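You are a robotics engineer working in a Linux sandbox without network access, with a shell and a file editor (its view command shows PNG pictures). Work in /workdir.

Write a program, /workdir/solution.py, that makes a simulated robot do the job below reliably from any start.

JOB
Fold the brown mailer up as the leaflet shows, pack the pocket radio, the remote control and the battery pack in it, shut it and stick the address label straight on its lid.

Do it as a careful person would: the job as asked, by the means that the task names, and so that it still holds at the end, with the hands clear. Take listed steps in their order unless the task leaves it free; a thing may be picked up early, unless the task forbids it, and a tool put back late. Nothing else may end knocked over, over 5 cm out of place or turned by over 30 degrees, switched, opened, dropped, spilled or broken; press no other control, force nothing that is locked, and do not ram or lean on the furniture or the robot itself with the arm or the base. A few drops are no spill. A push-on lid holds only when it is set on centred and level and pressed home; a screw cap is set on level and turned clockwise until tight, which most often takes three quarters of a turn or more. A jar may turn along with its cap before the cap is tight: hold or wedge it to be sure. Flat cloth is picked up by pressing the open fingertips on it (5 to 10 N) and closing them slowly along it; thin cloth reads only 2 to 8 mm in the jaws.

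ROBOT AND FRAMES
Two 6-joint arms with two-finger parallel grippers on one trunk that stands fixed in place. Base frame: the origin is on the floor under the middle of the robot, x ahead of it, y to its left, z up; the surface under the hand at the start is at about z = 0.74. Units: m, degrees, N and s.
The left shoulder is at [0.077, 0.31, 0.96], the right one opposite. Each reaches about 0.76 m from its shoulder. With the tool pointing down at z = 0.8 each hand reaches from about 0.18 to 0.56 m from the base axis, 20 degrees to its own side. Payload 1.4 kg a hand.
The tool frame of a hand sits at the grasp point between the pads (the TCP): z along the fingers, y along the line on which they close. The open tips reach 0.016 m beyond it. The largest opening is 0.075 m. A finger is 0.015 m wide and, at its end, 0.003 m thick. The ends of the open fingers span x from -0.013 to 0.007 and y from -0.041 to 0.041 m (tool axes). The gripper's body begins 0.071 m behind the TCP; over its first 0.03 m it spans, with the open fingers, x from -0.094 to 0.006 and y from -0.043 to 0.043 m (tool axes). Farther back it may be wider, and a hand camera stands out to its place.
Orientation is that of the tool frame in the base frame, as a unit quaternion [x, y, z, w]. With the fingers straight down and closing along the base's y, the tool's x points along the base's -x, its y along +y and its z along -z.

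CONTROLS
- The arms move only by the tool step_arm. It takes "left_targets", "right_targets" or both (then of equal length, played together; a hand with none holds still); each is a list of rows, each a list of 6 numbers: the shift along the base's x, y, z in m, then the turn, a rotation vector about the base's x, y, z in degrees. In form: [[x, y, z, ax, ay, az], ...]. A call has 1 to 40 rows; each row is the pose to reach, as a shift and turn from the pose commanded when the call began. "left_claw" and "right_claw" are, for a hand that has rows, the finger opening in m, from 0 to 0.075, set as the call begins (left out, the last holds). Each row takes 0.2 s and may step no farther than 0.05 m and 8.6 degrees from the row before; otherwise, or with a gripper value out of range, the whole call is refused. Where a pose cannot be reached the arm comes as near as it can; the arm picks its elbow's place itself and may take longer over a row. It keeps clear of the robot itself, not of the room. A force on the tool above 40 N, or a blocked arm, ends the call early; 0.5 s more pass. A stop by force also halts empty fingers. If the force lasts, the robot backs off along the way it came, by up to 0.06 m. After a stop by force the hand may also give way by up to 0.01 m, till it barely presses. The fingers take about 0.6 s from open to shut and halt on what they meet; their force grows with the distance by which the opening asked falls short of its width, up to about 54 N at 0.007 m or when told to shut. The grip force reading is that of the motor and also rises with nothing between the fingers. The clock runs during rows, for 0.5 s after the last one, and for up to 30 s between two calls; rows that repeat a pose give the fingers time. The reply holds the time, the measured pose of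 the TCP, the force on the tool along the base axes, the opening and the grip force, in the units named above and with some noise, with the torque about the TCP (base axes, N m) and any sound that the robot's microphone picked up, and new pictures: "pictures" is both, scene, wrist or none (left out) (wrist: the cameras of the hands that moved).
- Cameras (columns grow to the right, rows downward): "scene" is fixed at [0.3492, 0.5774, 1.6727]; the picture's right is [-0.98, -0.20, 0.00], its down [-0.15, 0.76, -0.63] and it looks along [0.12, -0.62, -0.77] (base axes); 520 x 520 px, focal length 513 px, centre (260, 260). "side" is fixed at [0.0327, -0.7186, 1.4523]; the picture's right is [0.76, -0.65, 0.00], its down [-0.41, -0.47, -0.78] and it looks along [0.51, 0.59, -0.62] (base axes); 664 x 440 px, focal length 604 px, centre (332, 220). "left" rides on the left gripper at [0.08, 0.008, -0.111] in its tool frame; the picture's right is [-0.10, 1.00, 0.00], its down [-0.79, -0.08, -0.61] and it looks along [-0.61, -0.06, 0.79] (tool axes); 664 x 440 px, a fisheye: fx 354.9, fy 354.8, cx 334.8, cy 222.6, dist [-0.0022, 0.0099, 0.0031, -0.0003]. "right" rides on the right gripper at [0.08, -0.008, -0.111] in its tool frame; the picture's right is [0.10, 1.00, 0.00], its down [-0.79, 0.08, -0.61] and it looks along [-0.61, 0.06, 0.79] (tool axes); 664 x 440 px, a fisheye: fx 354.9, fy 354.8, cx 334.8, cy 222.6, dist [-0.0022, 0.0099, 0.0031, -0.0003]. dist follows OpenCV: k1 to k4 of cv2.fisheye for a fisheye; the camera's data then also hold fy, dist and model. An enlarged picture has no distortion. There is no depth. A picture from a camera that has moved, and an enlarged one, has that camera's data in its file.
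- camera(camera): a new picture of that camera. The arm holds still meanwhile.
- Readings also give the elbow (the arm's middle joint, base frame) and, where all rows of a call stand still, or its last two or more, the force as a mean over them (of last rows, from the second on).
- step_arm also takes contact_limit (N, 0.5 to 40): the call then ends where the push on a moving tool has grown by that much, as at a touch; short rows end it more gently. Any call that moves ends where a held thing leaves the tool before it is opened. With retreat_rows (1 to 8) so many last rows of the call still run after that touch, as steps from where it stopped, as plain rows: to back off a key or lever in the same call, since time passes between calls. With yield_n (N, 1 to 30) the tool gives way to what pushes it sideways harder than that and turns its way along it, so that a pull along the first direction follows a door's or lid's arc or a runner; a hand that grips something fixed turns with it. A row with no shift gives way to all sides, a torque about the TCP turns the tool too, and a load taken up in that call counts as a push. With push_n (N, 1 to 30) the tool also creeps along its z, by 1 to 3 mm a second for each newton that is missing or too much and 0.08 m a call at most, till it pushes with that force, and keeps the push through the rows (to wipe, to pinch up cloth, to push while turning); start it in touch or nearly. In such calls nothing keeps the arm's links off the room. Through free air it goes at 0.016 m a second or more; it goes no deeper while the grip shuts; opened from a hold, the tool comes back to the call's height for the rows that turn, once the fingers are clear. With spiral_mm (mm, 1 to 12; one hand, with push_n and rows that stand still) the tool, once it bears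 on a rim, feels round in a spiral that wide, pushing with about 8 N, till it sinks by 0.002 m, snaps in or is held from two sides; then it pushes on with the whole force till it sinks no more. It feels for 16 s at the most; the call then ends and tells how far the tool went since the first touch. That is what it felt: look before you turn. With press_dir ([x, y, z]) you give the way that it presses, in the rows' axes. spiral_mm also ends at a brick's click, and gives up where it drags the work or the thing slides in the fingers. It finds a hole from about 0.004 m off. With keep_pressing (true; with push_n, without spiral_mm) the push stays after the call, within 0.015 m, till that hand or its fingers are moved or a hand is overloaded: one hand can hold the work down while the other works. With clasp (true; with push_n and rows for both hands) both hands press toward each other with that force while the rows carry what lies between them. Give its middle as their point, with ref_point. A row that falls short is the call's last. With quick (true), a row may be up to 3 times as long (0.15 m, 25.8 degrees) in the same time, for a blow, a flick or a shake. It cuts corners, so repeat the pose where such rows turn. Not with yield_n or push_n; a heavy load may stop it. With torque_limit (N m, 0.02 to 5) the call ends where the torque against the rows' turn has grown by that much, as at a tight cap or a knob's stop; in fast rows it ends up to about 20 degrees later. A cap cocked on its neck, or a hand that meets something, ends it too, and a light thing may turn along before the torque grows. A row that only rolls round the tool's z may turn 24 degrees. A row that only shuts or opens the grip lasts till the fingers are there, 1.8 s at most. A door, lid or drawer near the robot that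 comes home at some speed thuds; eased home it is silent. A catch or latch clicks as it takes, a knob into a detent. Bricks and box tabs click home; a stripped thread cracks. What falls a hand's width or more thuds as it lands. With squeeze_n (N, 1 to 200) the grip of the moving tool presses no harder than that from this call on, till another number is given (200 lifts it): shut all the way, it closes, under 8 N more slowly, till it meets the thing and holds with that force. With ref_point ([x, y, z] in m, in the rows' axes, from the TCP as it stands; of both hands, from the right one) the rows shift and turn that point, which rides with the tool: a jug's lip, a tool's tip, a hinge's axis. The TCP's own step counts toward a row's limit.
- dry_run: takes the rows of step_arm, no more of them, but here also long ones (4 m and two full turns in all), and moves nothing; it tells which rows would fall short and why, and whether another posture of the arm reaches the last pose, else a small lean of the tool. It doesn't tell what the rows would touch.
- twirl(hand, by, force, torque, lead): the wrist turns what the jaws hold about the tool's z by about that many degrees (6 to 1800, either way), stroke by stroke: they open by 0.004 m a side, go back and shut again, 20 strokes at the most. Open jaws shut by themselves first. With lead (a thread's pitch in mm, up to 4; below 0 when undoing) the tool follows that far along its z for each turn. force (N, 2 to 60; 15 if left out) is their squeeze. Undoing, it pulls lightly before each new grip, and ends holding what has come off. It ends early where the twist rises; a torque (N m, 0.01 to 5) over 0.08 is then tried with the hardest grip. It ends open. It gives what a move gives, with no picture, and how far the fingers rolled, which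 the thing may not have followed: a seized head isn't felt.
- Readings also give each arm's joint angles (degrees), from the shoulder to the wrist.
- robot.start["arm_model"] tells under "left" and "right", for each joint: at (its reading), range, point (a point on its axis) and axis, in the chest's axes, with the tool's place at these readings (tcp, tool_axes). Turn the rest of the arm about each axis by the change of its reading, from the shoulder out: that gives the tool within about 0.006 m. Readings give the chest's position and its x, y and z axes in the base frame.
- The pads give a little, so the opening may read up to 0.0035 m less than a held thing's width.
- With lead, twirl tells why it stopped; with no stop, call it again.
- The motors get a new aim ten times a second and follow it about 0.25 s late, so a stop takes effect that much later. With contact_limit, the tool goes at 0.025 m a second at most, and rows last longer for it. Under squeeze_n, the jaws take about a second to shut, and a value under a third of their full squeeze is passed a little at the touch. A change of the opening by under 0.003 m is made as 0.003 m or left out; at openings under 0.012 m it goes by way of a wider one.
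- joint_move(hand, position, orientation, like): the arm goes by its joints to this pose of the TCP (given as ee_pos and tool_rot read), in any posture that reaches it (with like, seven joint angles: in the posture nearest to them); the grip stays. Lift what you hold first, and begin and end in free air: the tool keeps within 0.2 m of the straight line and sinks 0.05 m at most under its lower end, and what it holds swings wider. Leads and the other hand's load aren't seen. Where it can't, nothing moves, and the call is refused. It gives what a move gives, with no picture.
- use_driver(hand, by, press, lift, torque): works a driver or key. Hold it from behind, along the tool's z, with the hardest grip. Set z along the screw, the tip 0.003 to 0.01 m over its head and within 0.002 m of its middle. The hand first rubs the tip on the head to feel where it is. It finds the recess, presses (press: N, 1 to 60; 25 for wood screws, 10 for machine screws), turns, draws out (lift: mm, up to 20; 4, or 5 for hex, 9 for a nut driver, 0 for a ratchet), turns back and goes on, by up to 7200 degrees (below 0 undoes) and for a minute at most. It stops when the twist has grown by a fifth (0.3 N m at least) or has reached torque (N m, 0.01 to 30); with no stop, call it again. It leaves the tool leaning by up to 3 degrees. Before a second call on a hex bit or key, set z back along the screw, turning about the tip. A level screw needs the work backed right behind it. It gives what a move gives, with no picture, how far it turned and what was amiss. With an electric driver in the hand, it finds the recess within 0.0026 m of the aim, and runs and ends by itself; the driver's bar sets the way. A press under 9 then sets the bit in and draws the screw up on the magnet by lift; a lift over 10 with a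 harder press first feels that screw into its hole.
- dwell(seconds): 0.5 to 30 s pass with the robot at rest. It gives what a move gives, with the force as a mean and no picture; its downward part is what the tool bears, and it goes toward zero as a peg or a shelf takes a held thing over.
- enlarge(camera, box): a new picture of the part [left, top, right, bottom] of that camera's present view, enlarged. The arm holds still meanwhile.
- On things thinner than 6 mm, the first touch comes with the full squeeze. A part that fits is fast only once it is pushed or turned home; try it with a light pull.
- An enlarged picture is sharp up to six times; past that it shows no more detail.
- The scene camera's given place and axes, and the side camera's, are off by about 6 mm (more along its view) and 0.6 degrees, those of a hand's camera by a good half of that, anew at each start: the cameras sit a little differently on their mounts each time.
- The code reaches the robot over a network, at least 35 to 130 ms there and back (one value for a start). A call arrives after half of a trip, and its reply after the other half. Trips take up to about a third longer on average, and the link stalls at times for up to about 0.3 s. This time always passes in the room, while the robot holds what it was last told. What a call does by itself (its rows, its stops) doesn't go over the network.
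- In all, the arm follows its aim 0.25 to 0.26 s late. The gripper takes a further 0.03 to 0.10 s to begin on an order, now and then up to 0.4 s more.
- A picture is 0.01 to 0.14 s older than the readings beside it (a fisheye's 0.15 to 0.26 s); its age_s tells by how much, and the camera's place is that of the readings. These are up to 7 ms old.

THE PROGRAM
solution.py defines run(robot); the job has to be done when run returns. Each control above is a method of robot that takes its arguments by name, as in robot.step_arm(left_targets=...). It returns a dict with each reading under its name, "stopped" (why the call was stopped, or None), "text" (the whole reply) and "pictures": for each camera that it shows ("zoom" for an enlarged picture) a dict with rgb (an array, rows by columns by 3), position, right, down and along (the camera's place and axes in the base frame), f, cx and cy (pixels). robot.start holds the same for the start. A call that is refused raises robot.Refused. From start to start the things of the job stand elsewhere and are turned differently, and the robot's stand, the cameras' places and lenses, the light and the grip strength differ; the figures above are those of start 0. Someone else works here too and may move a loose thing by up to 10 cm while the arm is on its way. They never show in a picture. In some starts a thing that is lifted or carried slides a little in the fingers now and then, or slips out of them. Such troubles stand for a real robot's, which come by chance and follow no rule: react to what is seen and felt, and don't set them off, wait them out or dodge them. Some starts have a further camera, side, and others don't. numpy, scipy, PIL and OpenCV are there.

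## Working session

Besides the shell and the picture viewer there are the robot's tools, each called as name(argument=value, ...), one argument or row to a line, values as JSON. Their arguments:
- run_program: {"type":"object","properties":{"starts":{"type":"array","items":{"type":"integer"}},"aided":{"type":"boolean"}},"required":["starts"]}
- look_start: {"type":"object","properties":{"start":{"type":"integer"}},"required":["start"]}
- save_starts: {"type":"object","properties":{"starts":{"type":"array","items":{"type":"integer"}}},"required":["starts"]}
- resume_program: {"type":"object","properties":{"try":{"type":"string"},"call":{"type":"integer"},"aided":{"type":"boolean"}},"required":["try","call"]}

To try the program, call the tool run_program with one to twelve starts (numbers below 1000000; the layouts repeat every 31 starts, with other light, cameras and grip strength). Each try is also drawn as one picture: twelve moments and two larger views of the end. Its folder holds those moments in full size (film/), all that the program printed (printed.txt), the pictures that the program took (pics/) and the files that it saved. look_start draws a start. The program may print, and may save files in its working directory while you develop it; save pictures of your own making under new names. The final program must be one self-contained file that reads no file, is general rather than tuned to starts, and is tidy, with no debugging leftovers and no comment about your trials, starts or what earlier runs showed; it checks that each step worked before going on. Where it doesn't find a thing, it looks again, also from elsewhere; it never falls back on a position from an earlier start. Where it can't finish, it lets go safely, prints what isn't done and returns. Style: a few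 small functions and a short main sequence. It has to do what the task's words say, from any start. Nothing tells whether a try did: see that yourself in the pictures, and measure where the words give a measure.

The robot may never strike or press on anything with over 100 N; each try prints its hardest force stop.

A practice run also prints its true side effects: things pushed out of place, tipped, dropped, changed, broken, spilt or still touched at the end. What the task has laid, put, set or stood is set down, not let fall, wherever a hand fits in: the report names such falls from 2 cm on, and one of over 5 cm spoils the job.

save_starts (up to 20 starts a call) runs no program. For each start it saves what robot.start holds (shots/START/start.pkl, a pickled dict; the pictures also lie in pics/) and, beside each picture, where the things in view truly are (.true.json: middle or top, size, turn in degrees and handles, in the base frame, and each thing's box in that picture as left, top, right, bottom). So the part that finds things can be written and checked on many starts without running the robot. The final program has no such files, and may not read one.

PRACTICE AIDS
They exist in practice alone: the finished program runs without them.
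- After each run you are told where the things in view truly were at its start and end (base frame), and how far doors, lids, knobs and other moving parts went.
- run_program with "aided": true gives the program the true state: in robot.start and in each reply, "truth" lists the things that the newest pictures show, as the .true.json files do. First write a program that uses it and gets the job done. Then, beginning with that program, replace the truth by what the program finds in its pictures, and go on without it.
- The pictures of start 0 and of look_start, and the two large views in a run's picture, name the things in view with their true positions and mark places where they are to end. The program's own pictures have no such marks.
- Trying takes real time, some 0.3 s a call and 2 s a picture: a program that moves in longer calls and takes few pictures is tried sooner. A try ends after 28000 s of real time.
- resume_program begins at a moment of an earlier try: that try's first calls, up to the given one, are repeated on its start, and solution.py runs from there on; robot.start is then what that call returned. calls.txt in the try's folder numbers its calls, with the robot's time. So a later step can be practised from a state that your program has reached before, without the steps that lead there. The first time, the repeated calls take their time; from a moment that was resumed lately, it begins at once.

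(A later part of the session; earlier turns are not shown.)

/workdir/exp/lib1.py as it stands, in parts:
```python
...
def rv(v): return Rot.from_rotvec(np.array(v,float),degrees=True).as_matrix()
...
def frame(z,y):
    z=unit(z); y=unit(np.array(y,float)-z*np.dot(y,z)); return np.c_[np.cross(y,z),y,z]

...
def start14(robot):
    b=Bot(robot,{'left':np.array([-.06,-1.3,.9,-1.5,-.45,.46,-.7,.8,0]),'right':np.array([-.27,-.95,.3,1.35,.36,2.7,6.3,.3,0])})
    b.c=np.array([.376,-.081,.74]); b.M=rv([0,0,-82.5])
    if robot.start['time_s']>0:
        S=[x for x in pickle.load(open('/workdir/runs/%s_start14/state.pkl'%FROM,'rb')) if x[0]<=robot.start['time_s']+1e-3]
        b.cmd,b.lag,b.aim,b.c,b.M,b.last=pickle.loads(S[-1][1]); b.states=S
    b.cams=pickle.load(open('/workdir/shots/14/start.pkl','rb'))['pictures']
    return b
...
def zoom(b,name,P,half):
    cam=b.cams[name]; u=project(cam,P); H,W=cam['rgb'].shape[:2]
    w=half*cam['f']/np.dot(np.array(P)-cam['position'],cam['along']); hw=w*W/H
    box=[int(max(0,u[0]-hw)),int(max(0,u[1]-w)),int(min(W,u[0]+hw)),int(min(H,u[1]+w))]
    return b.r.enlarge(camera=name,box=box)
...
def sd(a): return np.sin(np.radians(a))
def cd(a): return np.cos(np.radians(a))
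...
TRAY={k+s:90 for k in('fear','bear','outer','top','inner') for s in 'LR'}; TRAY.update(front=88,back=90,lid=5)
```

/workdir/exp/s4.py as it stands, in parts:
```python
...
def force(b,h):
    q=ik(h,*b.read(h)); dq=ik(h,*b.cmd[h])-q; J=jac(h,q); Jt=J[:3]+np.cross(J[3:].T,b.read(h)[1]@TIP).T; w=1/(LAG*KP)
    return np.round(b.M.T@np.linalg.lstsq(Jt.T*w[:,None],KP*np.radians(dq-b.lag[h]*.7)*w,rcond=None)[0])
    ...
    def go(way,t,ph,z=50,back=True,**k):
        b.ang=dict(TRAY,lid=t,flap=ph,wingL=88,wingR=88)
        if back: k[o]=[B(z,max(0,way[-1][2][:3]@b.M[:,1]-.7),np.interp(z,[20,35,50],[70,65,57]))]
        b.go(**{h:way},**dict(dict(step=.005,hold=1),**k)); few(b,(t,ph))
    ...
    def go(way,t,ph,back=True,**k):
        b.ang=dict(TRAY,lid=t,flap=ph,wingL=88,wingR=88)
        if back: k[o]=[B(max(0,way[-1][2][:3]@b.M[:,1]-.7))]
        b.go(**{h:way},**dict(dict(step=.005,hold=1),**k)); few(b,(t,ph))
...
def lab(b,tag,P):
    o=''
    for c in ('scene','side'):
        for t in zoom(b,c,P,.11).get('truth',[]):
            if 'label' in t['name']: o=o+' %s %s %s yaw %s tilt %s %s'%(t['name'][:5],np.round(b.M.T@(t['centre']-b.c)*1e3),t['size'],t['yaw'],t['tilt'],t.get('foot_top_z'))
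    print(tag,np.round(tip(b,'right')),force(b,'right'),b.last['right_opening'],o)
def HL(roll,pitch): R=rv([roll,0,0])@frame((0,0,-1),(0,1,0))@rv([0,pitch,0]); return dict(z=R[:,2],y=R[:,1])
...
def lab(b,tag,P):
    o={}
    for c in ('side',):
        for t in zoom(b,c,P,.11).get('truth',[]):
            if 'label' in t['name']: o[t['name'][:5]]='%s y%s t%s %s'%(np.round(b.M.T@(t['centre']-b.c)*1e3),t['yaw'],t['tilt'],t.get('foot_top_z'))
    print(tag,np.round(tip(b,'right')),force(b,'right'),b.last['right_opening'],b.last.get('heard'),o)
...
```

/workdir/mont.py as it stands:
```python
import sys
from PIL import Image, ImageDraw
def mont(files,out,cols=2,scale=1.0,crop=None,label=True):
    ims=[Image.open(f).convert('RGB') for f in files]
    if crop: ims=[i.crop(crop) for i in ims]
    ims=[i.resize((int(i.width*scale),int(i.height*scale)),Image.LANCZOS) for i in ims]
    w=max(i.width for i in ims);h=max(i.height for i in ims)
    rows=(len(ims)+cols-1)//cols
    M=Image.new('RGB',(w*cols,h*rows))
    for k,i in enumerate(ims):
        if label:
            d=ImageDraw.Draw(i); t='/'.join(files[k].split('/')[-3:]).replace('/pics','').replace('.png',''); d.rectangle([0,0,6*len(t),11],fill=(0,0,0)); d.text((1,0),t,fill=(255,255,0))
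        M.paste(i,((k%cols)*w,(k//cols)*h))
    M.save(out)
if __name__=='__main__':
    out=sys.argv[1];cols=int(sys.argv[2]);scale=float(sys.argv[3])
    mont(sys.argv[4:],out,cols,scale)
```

View /workdir/v/a.png

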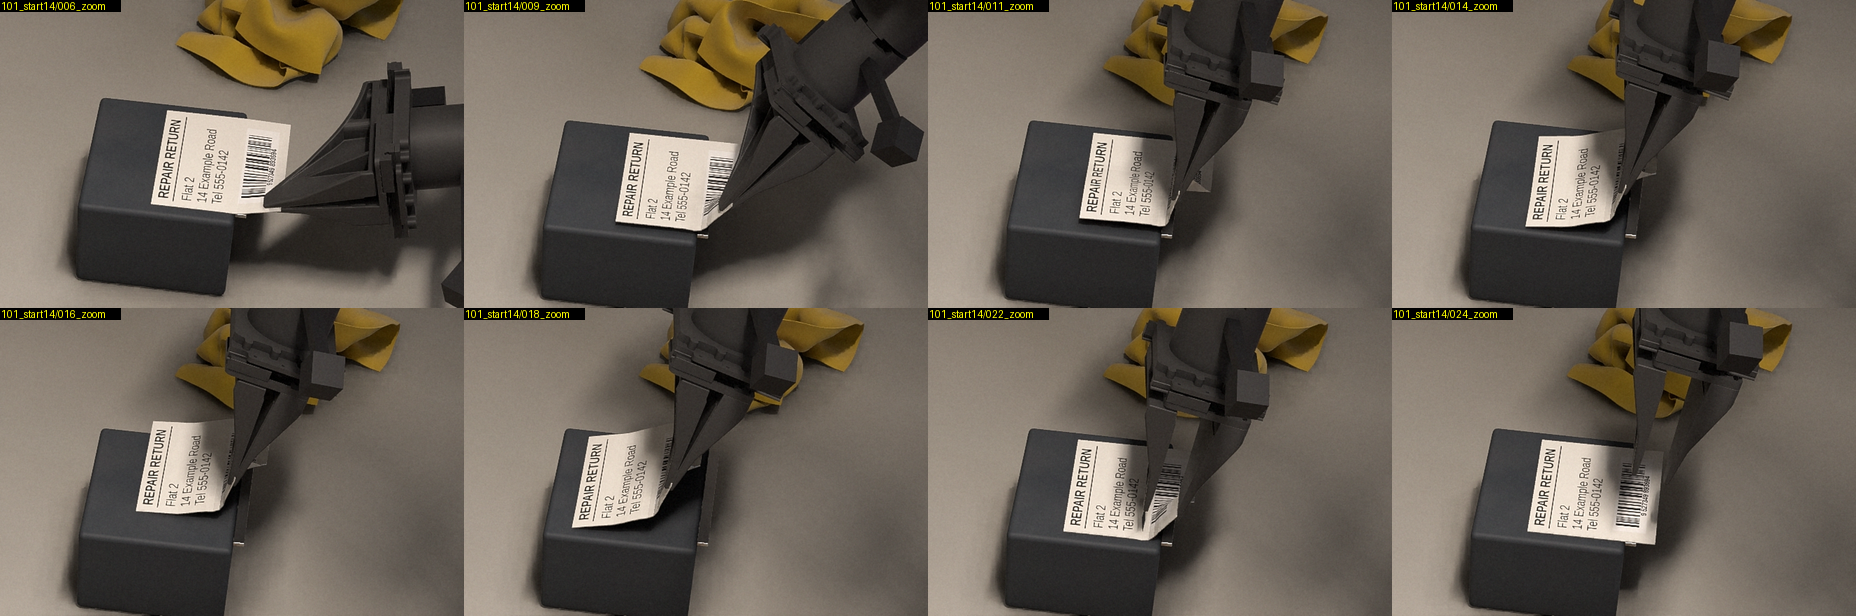

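```bash
cd /workdir; cat >> exp/s4.py <<'EOF'
def pick_label(b,roll=72,pitch=20,X=-42):
    b.c=np.array([.449,-.428,.815]); b.M=rv([0,0,-71]); W=b.W; H=HL(roll,pitch)
    P=lambda r=roll,z=0,d=21:W((X,-13-d*sd(r),d*cd(r)+z),**HL(r,pitch))
    b.go(right=[W((-60,-60,110),**HL(40,20)),W((X,-55,40),**H),W((X,-55,6),**H)],right_claw=.026)
    b.go(right=[P()],step=.008)
    b.go(right=[P()],right_claw=0,squeeze_n=200,hold=4); lab(b,'shut',b.c)
    for r,z in ((60,3),(50,6),(50,20),(60,70)):
        b.go(right=[P(r,z)],step=.004,turn=4,hold=2); lab(b,(r,z),b.c+[0,0,.02])
    b.r.camera(camera='right')
def put_label(b,roll=60,pitch=20,X=-22):
    W=b.W; P=lambda z,r=roll,Y=-32:W((X,Y,70+z),**HL(r,pitch))
    b.ang=dict(TRAY,lid=90,flap=88,wingL=88,wingR=88)
    b.go(right=[P(90)],step=.02,hold=4); lab(b,'over',b.P(0,0,110)); b.r.camera(camera='right')
    for z in (60,45,30,18,8,4):
        b.go(right=[P(z)],step=.004,hold=2); lab(b,z,b.P(0,0,80))
    b.r.camera(camera='right')
EOF
cat > exp/e46.py <<'EOF'
FROM='094'
def run(robot):
    b=start14(robot); c,M=np.array([.400,-.009,.74]),rv([0,0,-87]); b.c,b.M=c,M
    b.go(right=[b.W((150,-40,150),z=(0,.2,-1),y=(-1,0,0)),b.W((300,-20,170),**HL(25,20))],right_claw=.026)
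    pick_label(b); b.c,b.M=c,M; put_label(b)
EOF
./mk e46 453
```

```text
put_label 748 n=3 rfing:lid=1@0
dry ok 30 calls
```

resume_program(
  try="runs/094_start14",
  call=453,
  aided=true,
)

```text
start 14: the program ran to its end; ended at 589 s after 30 calls; force stops 0; side effects: ml label is still touched; picture: runs/102_start14/film.png
truly, at the start (base frame, m): brown mailer middle [0.376, -0.081, 0.741], turned -82.0 degrees; pocket radio middle [0.334, 0.216, 0.748], turned -82.0 degrees; brown mailer inside top [0.38, -0.08, 0.743], turned -82.0 degrees; remote control middle [0.462, 0.275, 0.748], turned -116.0 degrees; battery pack middle [0.545, 0.192, 0.748], turned -96.0 degrees; address label middle [0.449, -0.428, 0.815], turned -71.0 degrees; brown mailer front wall middle [0.289, -0.093, 0.741], turned to 0.0 degrees (shut 90.0, open 0.0); brown mailer right front ear middle [0.306, -0.21, 0.741], turned to -0.0 degrees (shut 90.0, open 0.0); brown mailer right outer wall middle [0.393, -0.212, 0.741], turned to -0.0 degrees (shut 90.0, open 0.0); brown mailer left front ear middle [0.274, 0.025, 0.741], turned to -0.0 degrees (shut 90.0, open 0.0); brown mailer right wall top middle [0.398, -0.249, 0.741], turned to 0.0 degrees (shut 90.0, open 0.0); brown mailer back wall middle [0.463, -0.069, 0.741], turned to -0.0 degrees (shut 90.0, open 0.0); brown mailer left outer wall middle [0.358, 0.05, 0.741], turned to -0.0 degrees (shut 90.0, open 0.0); brown mailer right back ear middle [0.477, -0.187, 0.741], turned to 0.0 degrees (shut 90.0, open 0.0); brown mailer right inner wall middle [0.403, -0.286, 0.741], turned to 0.0 degrees (shut 90.0, open 0.0); brown mailer left wall top middle [0.353, 0.087, 0.741], turned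 to 0.0 degrees (shut 90.0, open 0.0)
truly, at the end (base frame, m): brown mailer middle [0.41, 0.069, 0.741], turned -88.0 degrees; brown mailer inside top [0.414, 0.069, 0.743], turned -88.0 degrees; battery pack middle [0.566, 0.188, 0.748], turned -98.0 degrees; address label middle [0.4, -0.09, 0.824], turned -117.0 degrees; brown mailer right wall top middle [0.414, -0.026, 0.81], turned to 85.4 degrees (shut 90.0, open 0.0); brown mailer right front ear middle [0.383, -0.027, 0.774], turned to 89.5 degrees (shut 90.0, open 0.0); brown mailer right lid wing middle [0.415, -0.018, 0.782], turned to 89.1 degrees (shut 90.0, open 0.0); brown mailer right outer wall middle [0.414, -0.03, 0.776], turned to 89.6 degrees (shut 90.0, open 0.0); brown mailer right inner wall middle [0.413, -0.022, 0.777], turned to 94.0 degrees (shut 90.0, open 0.0); label feeder middle [0.432, -0.111, 0.785], turned -117.0 degrees; brown mailer left wall top middle [0.406, 0.164, 0.809], turned to 92.1 degrees (shut 90.0, open 0.0); brown mailer lid middle [0.41, 0.069, 0.807], turned to 91.3 degrees (shut 90.0, open 0.0); brown mailer front wall middle [0.355, 0.067, 0.775], turned to 89.3 degrees (shut 90.0, open 0.0); brown mailer tuck flap middle [0.358, 0.067, 0.774], turned to 88.3 degrees (shut 90.0, open 0.0); brown mailer left lid wing middle [0.408, 0.156, 0.782], turned to 89.1 degrees (shut 90.0, open 0.0); brown mailer left outer wall middle [0.406, 0.167, 0.776], turned to 89.6 degrees (shut 90.0, open 0.0)
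truly, parts that move: brown mailer front wall turns from 90 (shut) to 0 (open) degrees: 0 at the start, 0 to 89.3 on the way, 89.3 at the end; brown mailer right front ear turns from 90 (shut) to 0 (open) degrees: -0 at the start, -0 to 89.5 on the way, 89.5 at the end; brown mailer right outer wall turns from 90 (shut) to 0 (open) degrees: -0 at the start, -0 to 89.6 on the way, 89.6 at the end; brown mailer left front ear turns from 90 (shut) to 0 (open) degrees: -0 at the start, -0 to -0 on the way, -0 at the end; brown mailer right wall top turns from 90 (shut) to 0 (open) degrees: 0 at the start, 0 to 85.4 on the way, 85.4 at the end; brown mailer back wall turns from 90 (shut) to 0 (open) degrees: -0 at the start, -0 to 91.1 on the way, 91.1 at the end; brown mailer left outer wall turns from 90 (shut) to 0 (open) degrees: -0 at the start, -0 to 89.6 on the way, 89.6 at the end; brown mailer right back ear turns from 90 (shut) to 0 (open) degrees: 0 at the start, 0 to 0 on the way, 0 at the end
shut [-44. -33.   7.] [-0. -0. -0.] 0.0 click, click {'addre': '[0. 1. 4.] y-71.0 t0 [0.814, 0.824]', 'label': '[  0.  38. -38.] y-71.0 t0 [0.74, 0.815]'}
(60, 3) [-44. -32.  12.] [0. 0. 0.] 0.0 click, click {'addre': '[1. 2. 8.] y-71.0 t0 [0.814, 0.831]', 'label': '[  0.  38. -38.] y-71.0 t0 [0.74, 0.815]'}
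(50, 6) [-44. -30.  15.] [ 0. -1.  1.] 0.0 click, click {'addre': '[ 1.  3. 10.] y-71.0 t0 [0.814, 0.835]', 'label': '[  0.  38. -38.] y-71.0 t0 [0.74, 0.815]'}
(50, 20) [-44. -31.  16.] [-1. -6.  6.] 0.0 click, click {'addre': '[ 1.  4. 10.] y-71.0 t0 [0.814, 0.836]', 'label': '[  0.  38. -38.] y-71.0 t0 [0.74, 0.815]'}
(60, 70) [-47. -47.  29.] [ 1. -5. 16.] 0.0 click, click {'addre': '[ -2. -14.  19.] y-72.0 t6 [0.82, 0.847]', 'label': '[ -2.  16. -32.] y-72.0 t6 [0.74, 0.827]'}
over [ 42. -43.  92.] [-19.  12.  -5.] 0.0 click, click {'addre': '[100. -30.  93.] y-109.0 t23 [0.813, 0.852]', 'label': '[129.  -1.  58.] y-109.0 t23 [0.74, 0.856]'}
60 [ 33. -35.  90.] [-20.  16.  -9.] 0.0 click, click {'addre': '[ 92. -25.  91.] y-114.0 t20 [0.814, 0.849]', 'label': '[121.   3.  56.] y-114.0 t20 [0.74, 0.852]'}
45 [ 30. -30.  90.] [-22.  18. -12.] 0.0 click, click {'addre': '[ 89. -21.  90.] y-115.0 t17 [0.815, 0.845]', 'label': '[118.   8.  53.] y-115.0 t17 [0.74, 0.847]'}
30 [ 27. -26.  89.] [-23.  21. -15.] 0.0 click, click {'addre': '[ 87. -17.  88.] y-116.0 t14 [0.815, 0.84]', 'label': '[114.  12.  51.] y-116.0 t14 [0.74, 0.842]'}
18 [ 23. -19.  89.] [-22.  20. -17.] 0.0 click, click {'addre': '[84. -9. 85.] y-116.0 t11 [0.816, 0.835]', 'label': '[108.  19.  48.] y-116.0 t11 [0.74, 0.836]'}
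8 [ 20. -15.  88.] [-22.  20. -17.] 0.0 click, click {'addre': '[81. -5. 84.] y-117.0 t8 [0.816, 0.833]', 'label': '[104.  25.  46.] y-117.0 t8 [0.74, 0.831]'}
4 [ 20. -13.  88.] [-22.  20. -18.] 0.0 click, click {'addre': '[81. -4. 84.] y-117.0 t7 [0.816, 0.833]', 'label': '[104.  27.  45.] y-117.0 t7 [0.74, 0.83]'}
```

```bash
cd /workdir; cat >> exp/s4.py <<'EOF'
def pick_label(b,roll=72,pitch=20,X=-42):
    b.c=np.array([.449,-.428,.815]); b.M=rv([0,0,-71]); W=b.W; H=HL(roll,pitch)
    P=lambda r=roll,z=0,d=21:W((X,-13-d*sd(r),d*cd(r)+z),**HL(r,pitch))
    b.go(right=[W((-60,-60,110),**HL(40,20)),W((X,-55,40),**H),W((X,-55,6),**H)],right_claw=.026)
    b.go(right=[P()],step=.008)
    b.go(right=[P()],right_claw=0,squeeze_n=200,hold=4); lab(b,'shut',b.c)
    for r,z in ((50,0),(40,0),(30,0),(20,0),(10,3),(10,12),(10,22),(30,30),(45,45),(60,70)):
        b.go(right=[P(r,z)],step=.004,turn=4,hold=2); lab(b,(r,z),b.c+[0,0,.02])
        if np.linalg.norm(force(b,'right'))>7: return False
    b.r.camera(camera='right'); return True
EOF
./mk e47
```

```text
dry ok 26 calls
```

run_program(
  starts=[14],
  aided=true,
)

```text
start 14: the program ran to its end; ended at 23 s after 19 calls; force stops 0; side effects: ml label is still touched; picture: runs/103_start14/film.png
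truly, at the start (base frame, m): brown mailer middle [0.376, -0.081, 0.741], turned -82.0 degrees; pocket radio middle [0.334, 0.216, 0.748], turned -82.0 degrees; brown mailer inside top [0.38, -0.08, 0.743], turned -82.0 degrees; remote control middle [0.462, 0.275, 0.748], turned -116.0 degrees; battery pack middle [0.545, 0.192, 0.748], turned -96.0 degrees; address label middle [0.449, -0.428, 0.815], turned -71.0 degrees; brown mailer front wall middle [0.289, -0.093, 0.741], turned to 0.0 degrees (shut 90.0, open 0.0); brown mailer right front ear middle [0.306, -0.21, 0.741], turned to -0.0 degrees (shut 90.0, open 0.0); brown mailer right outer wall middle [0.393, -0.212, 0.741], turned to -0.0 degrees (shut 90.0, open 0.0); brown mailer left front ear middle [0.274, 0.025, 0.741], turned to -0.0 degrees (shut 90.0, open 0.0); brown mailer right wall top middle [0.398, -0.249, 0.741], turned to 0.0 degrees (shut 90.0, open 0.0); brown mailer back wall middle [0.463, -0.069, 0.741], turned to -0.0 degrees (shut 90.0, open 0.0); brown mailer left outer wall middle [0.358, 0.05, 0.741], turned to -0.0 degrees (shut 90.0, open 0.0); brown mailer right back ear middle [0.477, -0.187, 0.741], turned to 0.0 degrees (shut 90.0, open 0.0); brown mailer right inner wall middle [0.403, -0.286, 0.741], turned to 0.0 degrees (shut 90.0, open 0.0); brown mailer left wall top middle [0.353, 0.087, 0.741], turned to 0.0 degrees (shut 90.0, open 0.0)
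truly, at the end (base frame, m): brown mailer middle [0.376, -0.081, 0.741], turned -82.0 degrees; pocket radio middle [0.334, 0.216, 0.748], turned -82.0 degrees; brown mailer inside top [0.38, -0.08, 0.743], turned -82.0 degrees; remote control middle [0.462, 0.275, 0.748], turned -116.0 degrees; battery pack middle [0.545, 0.192, 0.748], turned -96.0 degrees; address label middle [0.46, -0.429, 0.834], turned -71.0 degrees; label feeder middle [0.485, -0.417, 0.777], turned -71.0 degrees; brown mailer right inner wall middle [0.403, -0.286, 0.741], turned to 0.0 degrees (shut 90.0, open 0.0); brown mailer right wall top middle [0.398, -0.249, 0.741], turned to 0.0 degrees (shut 90.0, open 0.0); brown mailer right outer wall middle [0.393, -0.212, 0.741], turned to -0.0 degrees (shut 90.0, open 0.0); brown mailer right front ear middle [0.306, -0.21, 0.741], turned to -0.0 degrees (shut 90.0, open 0.0); brown mailer right back ear middle [0.477, -0.187, 0.741], turned to 0.0 degrees (shut 90.0, open 0.0); brown mailer right lid wing middle [0.563, -0.169, 0.741], turned to 0.0 degrees (shut 90.0, open 0.0); duster middle [0.495, -0.672, 0.761], its own corners [[0.571, -0.62, 0.741], [0.575, -0.698, 0.741], [0.419, -0.707, 0.741], [0.524, -0.63, 0.768]], 23% lying open; brown mailer front wall middle [0.289, -0.093, 0.741], turned to 0.0 degrees (shut 90.0, open 0.0); brown mailer back wall middle [0.463, -0.069, 0.741], turned to -0.0 degrees (shut 90.0, open 0.0)
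truly, parts that move: brown mailer front wall turns from 90 (shut) to 0 (open) degrees: 0 at the start, 0 to 0 on the way, 0 at the end; brown mailer right front ear turns from 90 (shut) to 0 (open) degrees: -0 at the start, -0 to -0 on the way, -0 at the end; brown mailer right outer wall turns from 90 (shut) to 0 (open) degrees: -0 at the start, -0 to -0 on the way, -0 at the end; brown mailer left front ear turns from 90 (shut) to 0 (open) degrees: -0 at the start, -0 to -0 on the way, -0 at the end; brown mailer right wall top turns from 90 (shut) to 0 (open) degrees: 0 at the start, 0 to 0 on the way, 0 at the end; brown mailer back wall turns from 90 (shut) to 0 (open) degrees: -0 at the start, -0 to -0 on the way, -0 at the end; brown mailer left outer wall turns from 90 (shut) to 0 (open) degrees: -0 at the start, -0 to -0 on the way, -0 at the end; brown mailer right back ear turns from 90 (shut) to 0 (open) degrees: 0 at the start, 0 to 0 on the way, 0 at the end
shut [-43. -33.   7.] [-0. -0. -1.] 0.0 None {'addre': '[0. 1. 4.] y-71.0 t0 [0.814, 0.825]', 'label': '[  0.  38. -38.] y-71.0 t0 [0.74, 0.815]'}
(50, 0) [-43. -29.  14.] [ 0. -0. -0.] 0.0 None {'addre': '[ 1.  3. 10.] y-71.0 t0 [0.814, 0.835]', 'label': '[  0.  38. -38.] y-71.0 t0 [0.74, 0.815]'}
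(40, 0) [-44. -27.  16.] [-0. -1.  0.] 0.0 None {'addre': '[ 2.  5. 12.] y-71.0 t0 [0.814, 0.839]', 'label': '[  0.  38. -38.] y-71.0 t0 [0.74, 0.815]'}
(30, 0) [-44. -25.  18.] [-0. -0. -0.] 0.0 None {'addre': '[ 2.  7. 13.] y-71.0 t0 [0.814, 0.842]', 'label': '[  0.  38. -38.] y-71.0 t0 [0.74, 0.815]'}
(20, 0) [-44. -22.  19.] [ 0.  0. -0.] 0.0 None {'addre': '[ 3.  9. 14.] y-71.0 t0 [0.814, 0.844]', 'label': '[  0.  38. -38.] y-71.0 t0 [0.74, 0.815]'}
(10, 3) [-45. -19.  20.] [ 0. -0.  1.] 0.0 None {'addre': '[ 4. 10. 15.] y-71.0 t0 [0.814, 0.846]', 'label': '[  0.  38. -38.] y-71.0 t0 [0.74, 0.815]'}
(10, 12) [-44. -20.  21.] [ 1. -2.  6.] 0.0 None {'addre': '[ 4. 10. 15.] y-71.0 t0 [0.814, 0.846]', 'label': '[  0.  38. -38.] y-71.0 t0 [0.74, 0.815]'}
(10, 22) [-42. -20.  25.] [ 1. -2.  8.] 0.0 None {'addre': '[ 5. 10. 18.] y-71.0 t10 [0.814, 0.852]', 'label': '[  1.  38. -38.] y-71.0 t0 [0.74, 0.815]'}
```

```bash
cd /workdir; python3 - <<'EOF'
from PIL import Image
import glob
A=sorted(glob.glob('runs/103_start14/pics/*zoom.png')); B=sorted(glob.glob('runs/101_start14/pics/*zoom.png'))
fs=[A[0],A[2],A[-2],A[-1],B[0],B[1],B[2],B[5]]
o=Image.new('RGB',(450*4,450*2))
for i,f in enumerate(fs): o.paste(Image.open(f).crop((140,130,410,400)).resize((450,450),Image.LANCZOS),(450*(i%4),450*(i//4)))
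o.save('v/a.png')
EOF
```

```text
(no output)
```

View /workdir/v/a.png

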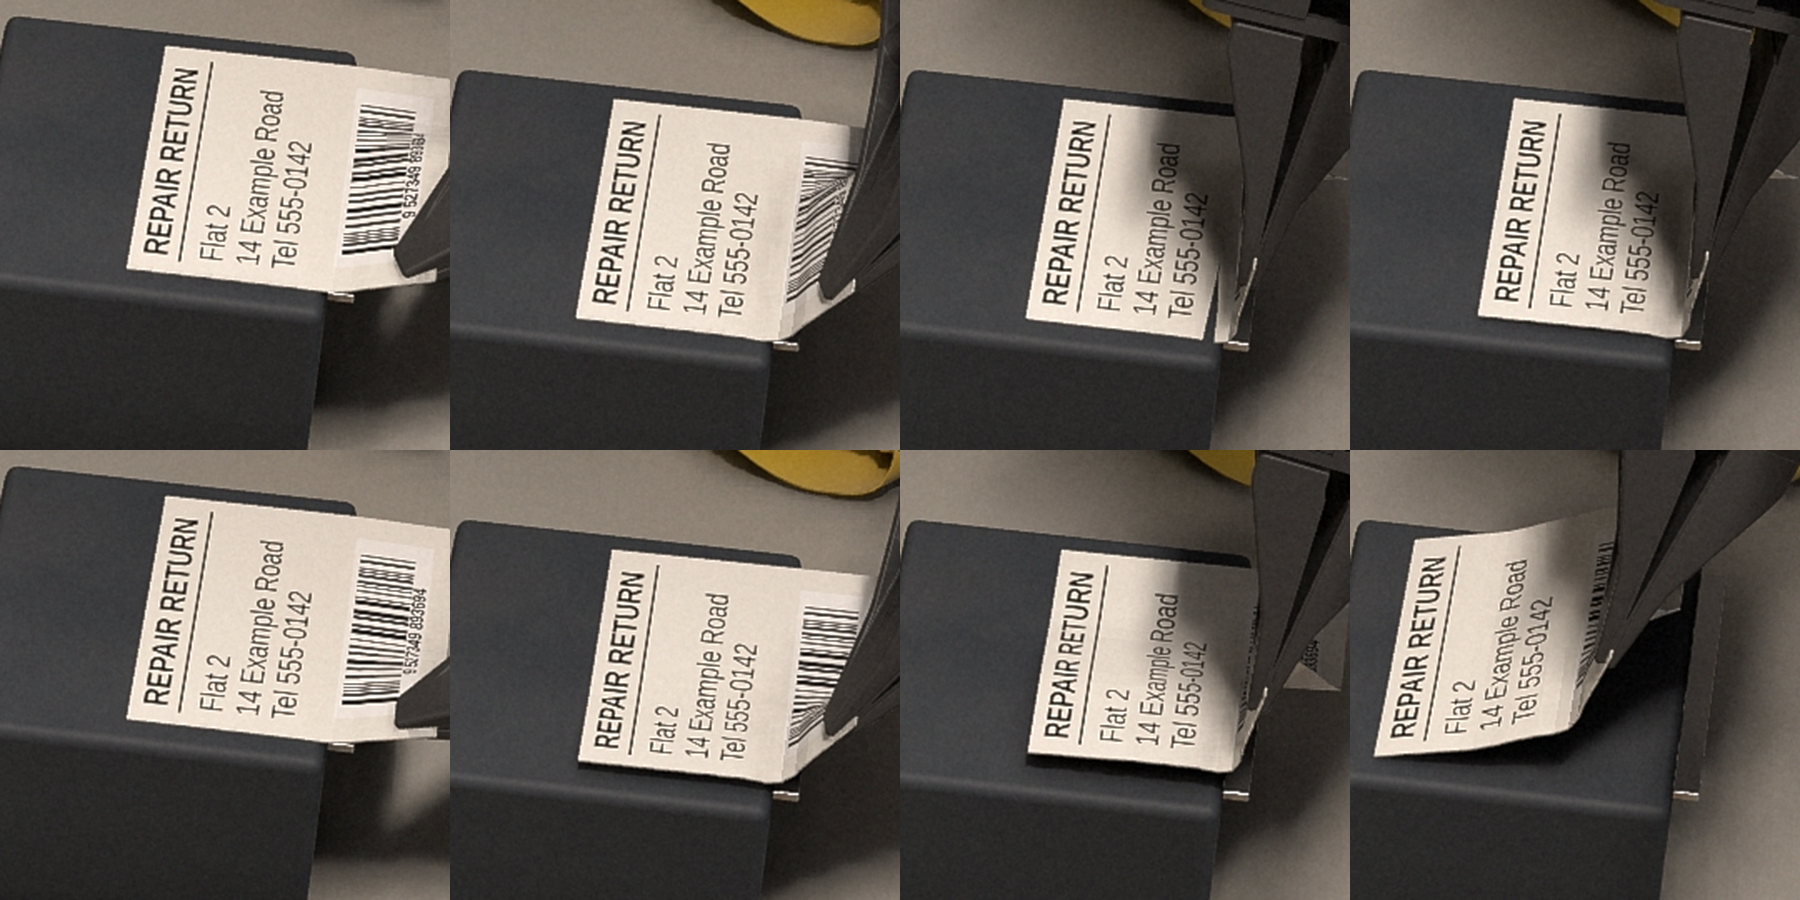

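```bash
cd /workdir; cat >> exp/s4.py <<'EOF'
def pick_label(b,roll=72,pitch=20,X=42):
    b.c=np.array([.449,-.428,.815]); b.M=rv([0,0,-71]); W=b.W; H=HL(roll,pitch)
    def P(a=0,z=0,r=roll,d=21,x0=20):
        T=rv([0,-a,0]); R=T@frame(**HL(r,pitch)); return W(T@[X-x0,-13-d*sd(r),d*cd(r)]+[x0,0,z],z=R[:,2],y=R[:,1])
    b.go(right=[W((-20,-60,110),**HL(40,20)),W((X,-55,40),**H),W((X,-55,6),**H)],right_claw=.026)
    b.go(right=[P()],step=.008)
    b.go(right=[P()],right_claw=0,squeeze_n=200,hold=4); lab(b,'shut',b.c)
    for a,z in ((10,0),(20,2),(25,10),(25,20),(25,35),(15,55),(0,80)):
        b.go(right=[P(a,z)],step=.004,turn=4,hold=2); lab(b,(a,z),b.c+[0,0,.02])
        if np.linalg.norm(force(b,'right'))>8: return False
    b.r.camera(camera='right'); return True
def put_label(b,roll=60,pitch=20,X=62):
    W=b.W; P=lambda z,r=roll,Y=-32:W((X,Y,70+z),**HL(r,pitch))
    b.ang=dict(TRAY,lid=90,flap=88,wingL=88,wingR=88)
    b.go(right=[P(90)],step=.02,hold=4); lab(b,'over',b.P(20,0,130)); b.r.camera(camera='right')
    for z in (60,45,30,18,8,4):
        b.go(right=[P(z)],step=.004,hold=2); lab(b,z,b.P(20,0,80))
    b.r.camera(camera='right')
EOF
sed -i 's/pick_label(b); b.c,b.M=c,M; put_label(b)/if pick_label(b): b.c,b.M=c,M; put_label(b)/' exp/e46.py; ./mk e46 453
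```

```text
put_label 776 n=3 rfing:lid=1@0
dry ok 36 calls
```

resume_program(
  try="runs/094_start14",
  call=453,
  aided=true,
)

```text
start 14: the program ran to its end; ended at 593 s after 36 calls; force stops 0; side effects: ml label is still touched; picture: runs/104_start14/film.png
truly, at the start (base frame, m): brown mailer middle [0.376, -0.081, 0.741], turned -82.0 degrees; pocket radio middle [0.334, 0.216, 0.748], turned -82.0 degrees; brown mailer inside top [0.38, -0.08, 0.743], turned -82.0 degrees; remote control middle [0.462, 0.275, 0.748], turned -116.0 degrees; battery pack middle [0.545, 0.192, 0.748], turned -96.0 degrees; address label middle [0.449, -0.428, 0.815], turned -71.0 degrees; brown mailer front wall middle [0.289, -0.093, 0.741], turned to 0.0 degrees (shut 90.0, open 0.0); brown mailer right front ear middle [0.306, -0.21, 0.741], turned to -0.0 degrees (shut 90.0, open 0.0); brown mailer right outer wall middle [0.393, -0.212, 0.741], turned to -0.0 degrees (shut 90.0, open 0.0); brown mailer left front ear middle [0.274, 0.025, 0.741], turned to -0.0 degrees (shut 90.0, open 0.0); brown mailer right wall top middle [0.398, -0.249, 0.741], turned to 0.0 degrees (shut 90.0, open 0.0); brown mailer back wall middle [0.463, -0.069, 0.741], turned to -0.0 degrees (shut 90.0, open 0.0); brown mailer left outer wall middle [0.358, 0.05, 0.741], turned to -0.0 degrees (shut 90.0, open 0.0); brown mailer right back ear middle [0.477, -0.187, 0.741], turned to 0.0 degrees (shut 90.0, open 0.0); brown mailer right inner wall middle [0.403, -0.286, 0.741], turned to 0.0 degrees (shut 90.0, open 0.0); brown mailer left wall top middle [0.353, 0.087, 0.741], turned to 0.0 degrees (shut 90.0, open 0.0)
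truly, at the end (base frame, m): brown mailer middle [0.402, -0.008, 0.741], turned -87.0 degrees; battery pack middle [0.566, 0.188, 0.748], turned -98.0 degrees; address label middle [0.402, -0.027, 0.815], turned -87.0 degrees; brown mailer right wall top middle [0.407, -0.103, 0.81], turned to 85.4 degrees (shut 90.0, open 0.0); brown mailer right lid wing middle [0.408, -0.095, 0.782], turned to 89.1 degrees (shut 90.0, open 0.0); brown mailer right inner wall middle [0.407, -0.099, 0.777], turned to 94.0 degrees (shut 90.0, open 0.0); brown mailer right outer wall middle [0.407, -0.106, 0.776], turned to 89.6 degrees (shut 90.0, open 0.0); brown mailer lid middle [0.402, -0.008, 0.807], turned to 91.4 degrees (shut 90.0, open 0.0); brown mailer front wall middle [0.348, -0.011, 0.775], turned to 89.3 degrees (shut 90.0, open 0.0); brown mailer tuck flap middle [0.351, -0.01, 0.774], turned to 88.2 degrees (shut 90.0, open 0.0); brown mailer back wall middle [0.455, -0.005, 0.776], turned to 91.1 degrees (shut 90.0, open 0.0); brown mailer left wall top middle [0.397, 0.087, 0.809], turned to 92.1 degrees (shut 90.0, open 0.0); brown mailer left lid wing middle [0.399, 0.08, 0.782], turned to 89.1 degrees (shut 90.0, open 0.0); brown mailer left front ear middle [0.366, 0.086, 0.774], turned to 89.5 degrees (shut 90.0, open 0.0); brown mailer left inner wall middle [0.397, 0.084, 0.776], turned to 87.3 degrees (shut 90.0, open 0.0); brown mailer left outer wall middle [0.396, 0.091, 0.776], turned to 89.6 degrees (shut 90.0, open 0.0)
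truly, parts that move: brown mailer front wall turns from 90 (shut) to 0 (open) degrees: 0 at the start, 0 to 89.3 on the way, 89.3 at the end; brown mailer right front ear turns from 90 (shut) to 0 (open) degrees: -0 at the start, -0 to 89.5 on the way, 89.5 at the end; brown mailer right outer wall turns from 90 (shut) to 0 (open) degrees: -0 at the start, -0 to 89.6 on the way, 89.6 at the end; brown mailer left front ear turns from 90 (shut) to 0 (open) degrees: -0 at the start, -0 to 89.5 on the way, 89.5 at the end; brown mailer right wall top turns from 90 (shut) to 0 (open) degrees: 0 at the start, 0 to 85.4 on the way, 85.4 at the end; brown mailer back wall turns from 90 (shut) to 0 (open) degrees: -0 at the start, -0 to 91.1 on the way, 91.1 at the end; brown mailer left outer wall turns from 90 (shut) to 0 (open) degrees: -0 at the start, -0 to 89.6 on the way, 89.6 at the end; brown mailer right back ear turns from 90 (shut) to 0 (open) degrees: 0 at the start, 0 to 0 on the way, 0 at the end
shut [ 39. -34.   8.] [ 1.  1. -0.] 0.0 click, click {'addre': '[0. 0. 4.] y-71.0 t0 [0.814, 0.825]', 'label': '[  0.  38. -38.] y-71.0 t0 [0.74, 0.815]'}
(10, 0) [ 38. -34.  11.] [ 1.  1. -1.] 0.0 click, click {'addre': '[-1.  0.  7.] y-71.0 t0 [0.814, 0.83]', 'label': '[  0.  38. -38.] y-71.0 t0 [0.74, 0.815]'}
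(20, 2) [ 36. -33.  15.] [ 1.  1. -1.] 0.0 click, click {'addre': '[-2.  1. 10.] y-71.0 t0 [0.814, 0.835]', 'label': '[  0.  38. -38.] y-71.0 t0 [0.74, 0.815]'}
(25, 10) [ 34. -34.  23.] [-0. -0. -1.] 0.0 click, click {'addre': '[-3.  1. 14.] y-72.0 t11 [0.815, 0.844]', 'label': '[  0.  38. -38.] y-71.0 t0 [0.74, 0.815]'}
(25, 20) [ 33. -34.  33.] [-0. -0. -0.] 0.0 click, click {'addre': '[-4.  1. 19.] y-72.0 t16 [0.815, 0.854]', 'label': '[  0.  38. -38.] y-71.0 t0 [0.74, 0.815]'}
(25, 35) [ 35. -32.  49.] [-0. -1. -0.] 0.0 click, click {'addre': '[ 2.  2. 27.] y-71.0 t27 [0.815, 0.87]', 'label': '[  0.  38. -38.] y-71.0 t0 [0.74, 0.815]'}
(15, 55) [ 40. -34.  66.] [-0.  0.  0.] 0.0 click, click {'addre': '[ 7. -4. 35.] y-68.0 t37 [0.815, 0.886]', 'label': '[  0.  38. -38.] y-71.0 t0 [0.74, 0.815]'}
(0, 80) [ 42. -34.  86.] [-0.  0.  0.] 0.0 click, click {'addre': '[ 3. -6. 65.] y-66.0 t35 [0.849, 0.91]', 'label': '[  0.  38. -38.] y-71.0 t0 [0.74, 0.815]'}
over [ 61. -33. 158.] [-1.  1. -1.] 0.0 click, click {'addre': '[ 21. -12. 131.] y-81.0 t44 [0.835, 0.906]', 'label': '[411.  64.  37.] y-71.0 t0 [0.74, 0.815]'}
60 [ 63. -35. 127.] [-0. -0.  0.] 0.0 click, click {'addre': '[ 22. -11. 101.] y-83.0 t40 [0.81, 0.873]'}
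45 [ 62. -35. 112.] [ 0. -0.  0.] 0.0 click, click {'addre': '[22. -7. 93.] y-86.0 t27 [0.81, 0.855]'}
30 [ 63. -36.  95.] [-0.  0.  0.] 0.0 click, click {'addre': '[22. -5. 85.] y-87.0 t12 [0.81, 0.839]'}
18 [ 61. -32.  86.] [ 0. -1.  0.] 0.0 click, click {'addre': '[20. -2. 80.] y-87.0 t5 [0.809, 0.83]'}
8 [ 60. -32.  80.] [-1.  0. -1.] 0.0 click, click {'addre': '[19. -1. 75.] y-87.0 t2 [0.807, 0.824]'}
4 [ 60. -30.  79.] [-1.  0. -2.] 0.0 click, click {'addre': '[18.  1. 75.] y-87.0 t2 [0.807, 0.823]'}
```

```bash
cd /workdir; ls runs/104_start14/pics/*.png | tr '\n' ' '; python3 mont.py v/a.png 4 0.7 $(ls runs/104_start14/pics/*.png | sed -n '6p;8p;9p;10p;11p;12p;17p;18p'); tail -3 runs/104_start14/calls.txt
```

```text
runs/104_start14/pics/529_zoom.png runs/104_start14/pics/531_zoom.png runs/104_start14/pics/533_zoom.png runs/104_start14/pics/535_zoom.png runs/104_start14/pics/537_zoom.png runs/104_start14/pics/539_zoom.png runs/104_start14/pics/541_zoom.png runs/104_start14/pics/544_zoom.png runs/104_start14/pics/545_right.png runs/104_start14/pics/547_zoom.png runs/104_start14/pics/548_right.png runs/104_start14/pics/550_zoom.png runs/104_start14/pics/552_zoom.png runs/104_start14/pics/554_zoom.png runs/104_start14/pics/556_zoom.png runs/104_start14/pics/558_zoom.png runs/104_start14/pics/560_zoom.png runs/104_start14/pics/561_right.png 487 592.7 s step_arm
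488 592.8 s enlarge
489 592.8 s camera
```

View /workdir/v/a.png

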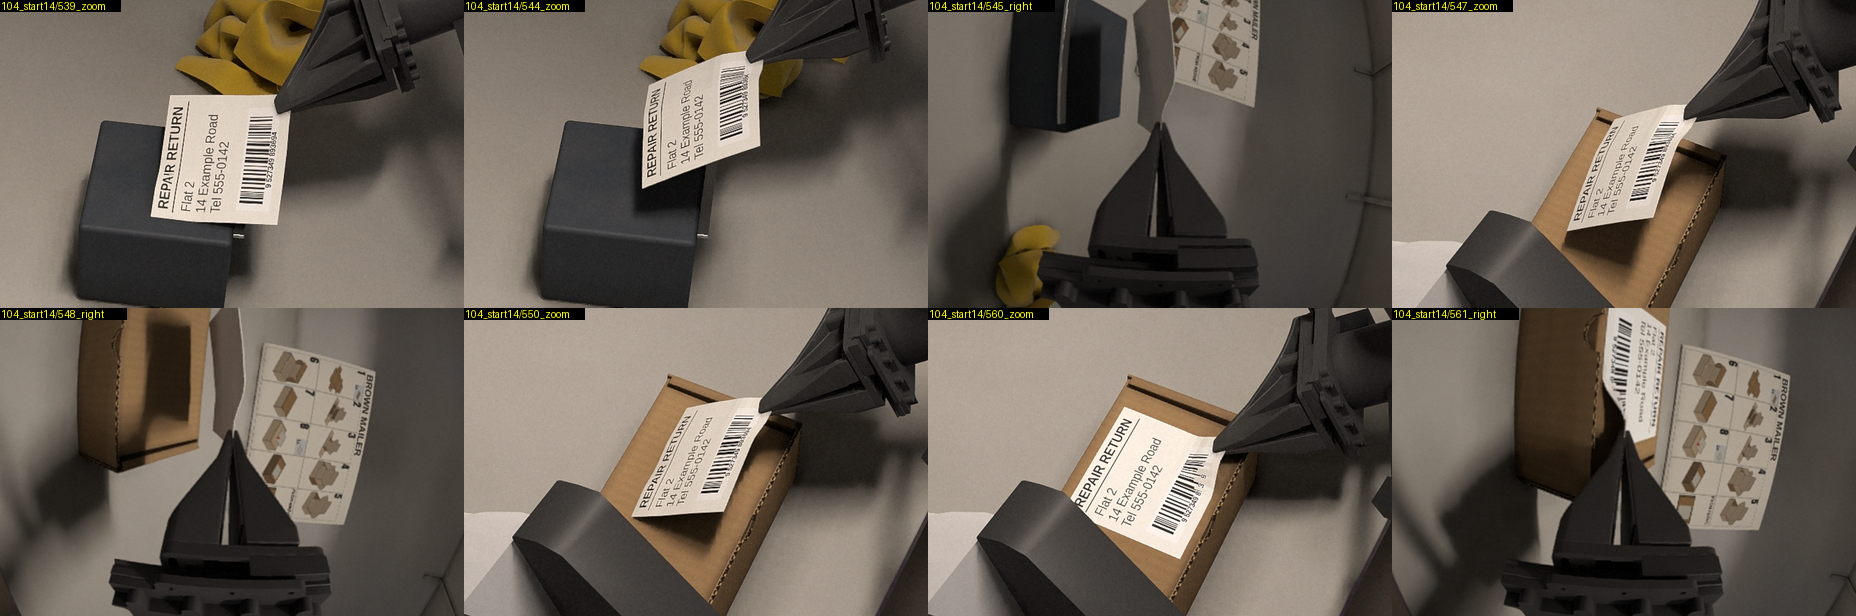

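```bash
cd /workdir; cat > exp/e48.py <<'EOF'
FROM='104'
def full(b):
    for c in ('scene','side'):
        for t in zoom(b,c,b.P(20,0,70),.09).get('truth',[]):
            if 'address' in t['name']: print({k:v for k,v in t.items() if k!='box'})
def run(robot):
    b=start14(robot); b.c=np.array([.402,-.008,.74]); W=b.W; H=HL(60,20)
    b.ang=dict(TRAY,lid=90,flap=88,wingL=88,wingR=88)
    b.go(right=[W((62,-32,79),**H)],right_claw=.006,hold=5); lab(b,'open',b.P(20,0,70))
    b.go(right=[W((62,-55,88),**H)],step=.004,hold=2); lab(b,'out',b.P(20,0,70))
    b.go(right=[W((75,-75,110),**H),W((150,-40,150),**HL(25,20))],right_claw=0,hold=2); full(b)
    D=lambda X,Y,z,F=0:W((X,Y,z),F=(0,0,-F),z=(0,.1,-1),y=(-1,0,0))
    b.go(right=[D(120,0,130),D(20,0,100),D(20,0,78)]); b.go(right=[D(20,0,69),D(20,0,69,6)],step=.004,hold=3); lab(b,'press',b.P(20,0,70))
    b.go(right=[D(55,0,69,6)],step=.005,hold=3); lab(b,'wipe',b.P(20,0,70))
    b.go(right=[D(55,0,100),D(150,0,150)]); full(b)
EOF
./mk e48 489
```

```text
Traceback (most recent call last):
RuntimeError: reach right [ 75. -75. 110.] [ 37.2708  15.6486 174.8113 -73.4047  99.517  103.7876]
```

```bash
cd /workdir; sed -i 's/W((75,-75,110),\*\*H)/W((75,-65,110),**HL(45,20))/' exp/e48.py; ./mk e48 489
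```

```text
run 790 n=8 rfing:lid=0@2
run 791 n=10 rfing:lid=0@0
dry ok 15 calls
```

resume_program(
  try="runs/104_start14",
  call=489,
  aided=true,
)

```text
start 14: the program ran to its end; ended at 611 s after 15 calls; force stops 0; side effects: ml label is still touched; picture: runs/105_start14/film.png
truly, at the start (base frame, m): brown mailer middle [0.376, -0.081, 0.741], turned -82.0 degrees; pocket radio middle [0.334, 0.216, 0.748], turned -82.0 degrees; brown mailer inside top [0.38, -0.08, 0.743], turned -82.0 degrees; remote control middle [0.462, 0.275, 0.748], turned -116.0 degrees; battery pack middle [0.545, 0.192, 0.748], turned -96.0 degrees; address label middle [0.449, -0.428, 0.815], turned -71.0 degrees; brown mailer front wall middle [0.289, -0.093, 0.741], turned to 0.0 degrees (shut 90.0, open 0.0); brown mailer right front ear middle [0.306, -0.21, 0.741], turned to -0.0 degrees (shut 90.0, open 0.0); brown mailer right outer wall middle [0.393, -0.212, 0.741], turned to -0.0 degrees (shut 90.0, open 0.0); brown mailer left front ear middle [0.274, 0.025, 0.741], turned to -0.0 degrees (shut 90.0, open 0.0); brown mailer right wall top middle [0.398, -0.249, 0.741], turned to 0.0 degrees (shut 90.0, open 0.0); brown mailer back wall middle [0.463, -0.069, 0.741], turned to -0.0 degrees (shut 90.0, open 0.0); brown mailer left outer wall middle [0.358, 0.05, 0.741], turned to -0.0 degrees (shut 90.0, open 0.0); brown mailer right back ear middle [0.477, -0.187, 0.741], turned to 0.0 degrees (shut 90.0, open 0.0); brown mailer right inner wall middle [0.403, -0.286, 0.741], turned to 0.0 degrees (shut 90.0, open 0.0); brown mailer left wall top middle [0.353, 0.087, 0.741], turned to 0.0 degrees (shut 90.0, open 0.0)
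truly, at the end (base frame, m): brown mailer middle [0.443, -0.039, 0.741], turned 12.0 degrees; battery pack middle [0.566, 0.188, 0.748], turned -98.0 degrees; address label middle [0.402, -0.124, 0.846], turned -67.0 degrees; brown mailer left wall top middle [0.35, -0.059, 0.809], turned to 91.9 degrees (shut 90.0, open 0.0); brown mailer front wall middle [0.455, -0.092, 0.775], turned to 89.2 degrees (shut 90.0, open 0.0); brown mailer tuck flap middle [0.454, -0.089, 0.774], turned to 88.1 degrees (shut 90.0, open 0.0); brown mailer left front ear middle [0.357, -0.089, 0.774], turned to 89.5 degrees (shut 90.0, open 0.0); brown mailer lid middle [0.443, -0.039, 0.807], turned to 91.5 degrees (shut 90.0, open 0.0); brown mailer left lid wing middle [0.357, -0.056, 0.782], turned to 89.1 degrees (shut 90.0, open 0.0); brown mailer left inner wall middle [0.354, -0.059, 0.776], turned to 87.5 degrees (shut 90.0, open 0.0); brown mailer left outer wall middle [0.347, -0.06, 0.776], turned to 89.6 degrees (shut 90.0, open 0.0); brown mailer left back ear middle [0.344, -0.031, 0.774], turned to 89.5 degrees (shut 90.0, open 0.0); brown mailer right wall top middle [0.536, -0.019, 0.81], turned to 85.4 degrees (shut 90.0, open 0.0); brown mailer back wall middle [0.432, 0.013, 0.776], turned to 91.0 degrees (shut 90.0, open 0.0); brown mailer right lid wing middle [0.528, -0.019, 0.782], turned to 89.1 degrees (shut 90.0, open 0.0); brown mailer right inner wall middle [0.532, -0.02, 0.777], turned to 93.9 degrees (shut 90.0, open 0.0)
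truly, parts that move: brown mailer front wall turns from 90 (shut) to 0 (open) degrees: 0 at the start, 0 to 89.3 on the way, 89.2 at the end; brown mailer right front ear turns from 90 (shut) to 0 (open) degrees: -0 at the start, -0 to 89.5 on the way, 89.5 at the end; brown mailer right outer wall turns from 90 (shut) to 0 (open) degrees: -0 at the start, -0 to 89.6 on the way, 89.6 at the end; brown mailer left front ear turns from 90 (shut) to 0 (open) degrees: -0 at the start, -0 to 89.5 on the way, 89.5 at the end; brown mailer right wall top turns from 90 (shut) to 0 (open) degrees: 0 at the start, 0 to 85.4 on the way, 85.4 at the end; brown mailer back wall turns from 90 (shut) to 0 (open) degrees: -0 at the start, -0 to 91.1 on the way, 91 at the end; brown mailer left outer wall turns from 90 (shut) to 0 (open) degrees: -0 at the start, -0 to 89.6 on the way, 89.6 at the end; brown mailer right back ear turns from 90 (shut) to 0 (open) degrees: 0 at the start, 0 to 0 on the way, 0 at the end
open [ 61. -32.  81.] [-1.  1. -2.] 0.0059 click, click {'addre': '[20. -2. 74.] y-87.0 t2 [0.807, 0.822]'}
out [ 62. -56.  88.] [0. 0. 1.] 0.0059 click, click {'addre': '[ 27. -22.  79.] y-95.0 t2 [0.807, 0.832]'}
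{'name': 'address label', 'centre': [0.383, -0.138, 0.852], 'size': [0.1, 0.091, 0.0], 'yaw': -23.0, 'tilt': 84, 'foot_top_z': [0.813, 0.891]}
{'name': 'address label', 'centre': [0.383, -0.138, 0.852], 'size': [0.1, 0.091, 0.0], 'yaw': -23.0, 'tilt': 84, 'foot_top_z': [0.813, 0.891]}
press [26. 10. 96.] [ -4.   1. -17.] 0.0 click, click {'addre': '[12. 19. 90.] y-173.0 t177 [0.807, 0.853]'}
wipe [35. 12. 96.] [  1.   1. -14.] 0.0 click, click {'addre': '[12. 19. 90.] y-172.0 t171 [0.807, 0.853]'}
{'name': 'address label', 'centre': [0.402, -0.123, 0.847], 'size': [0.1, 0.091, 0.0], 'yaw': -68.0, 'tilt': 102, 'foot_top_z': [0.788, 0.906]}
{'name': 'address label', 'centre': [0.402, -0.124, 0.846], 'size': [0.1, 0.091, 0.0], 'yaw': -67.0, 'tilt': 102, 'foot_top_z': [0.787, 0.905]}
```

```bash
cd /workdir; python3 mont.py v/a.png 4 0.7 runs/105_start14/pics/*.png
```

```text
(no output)
```

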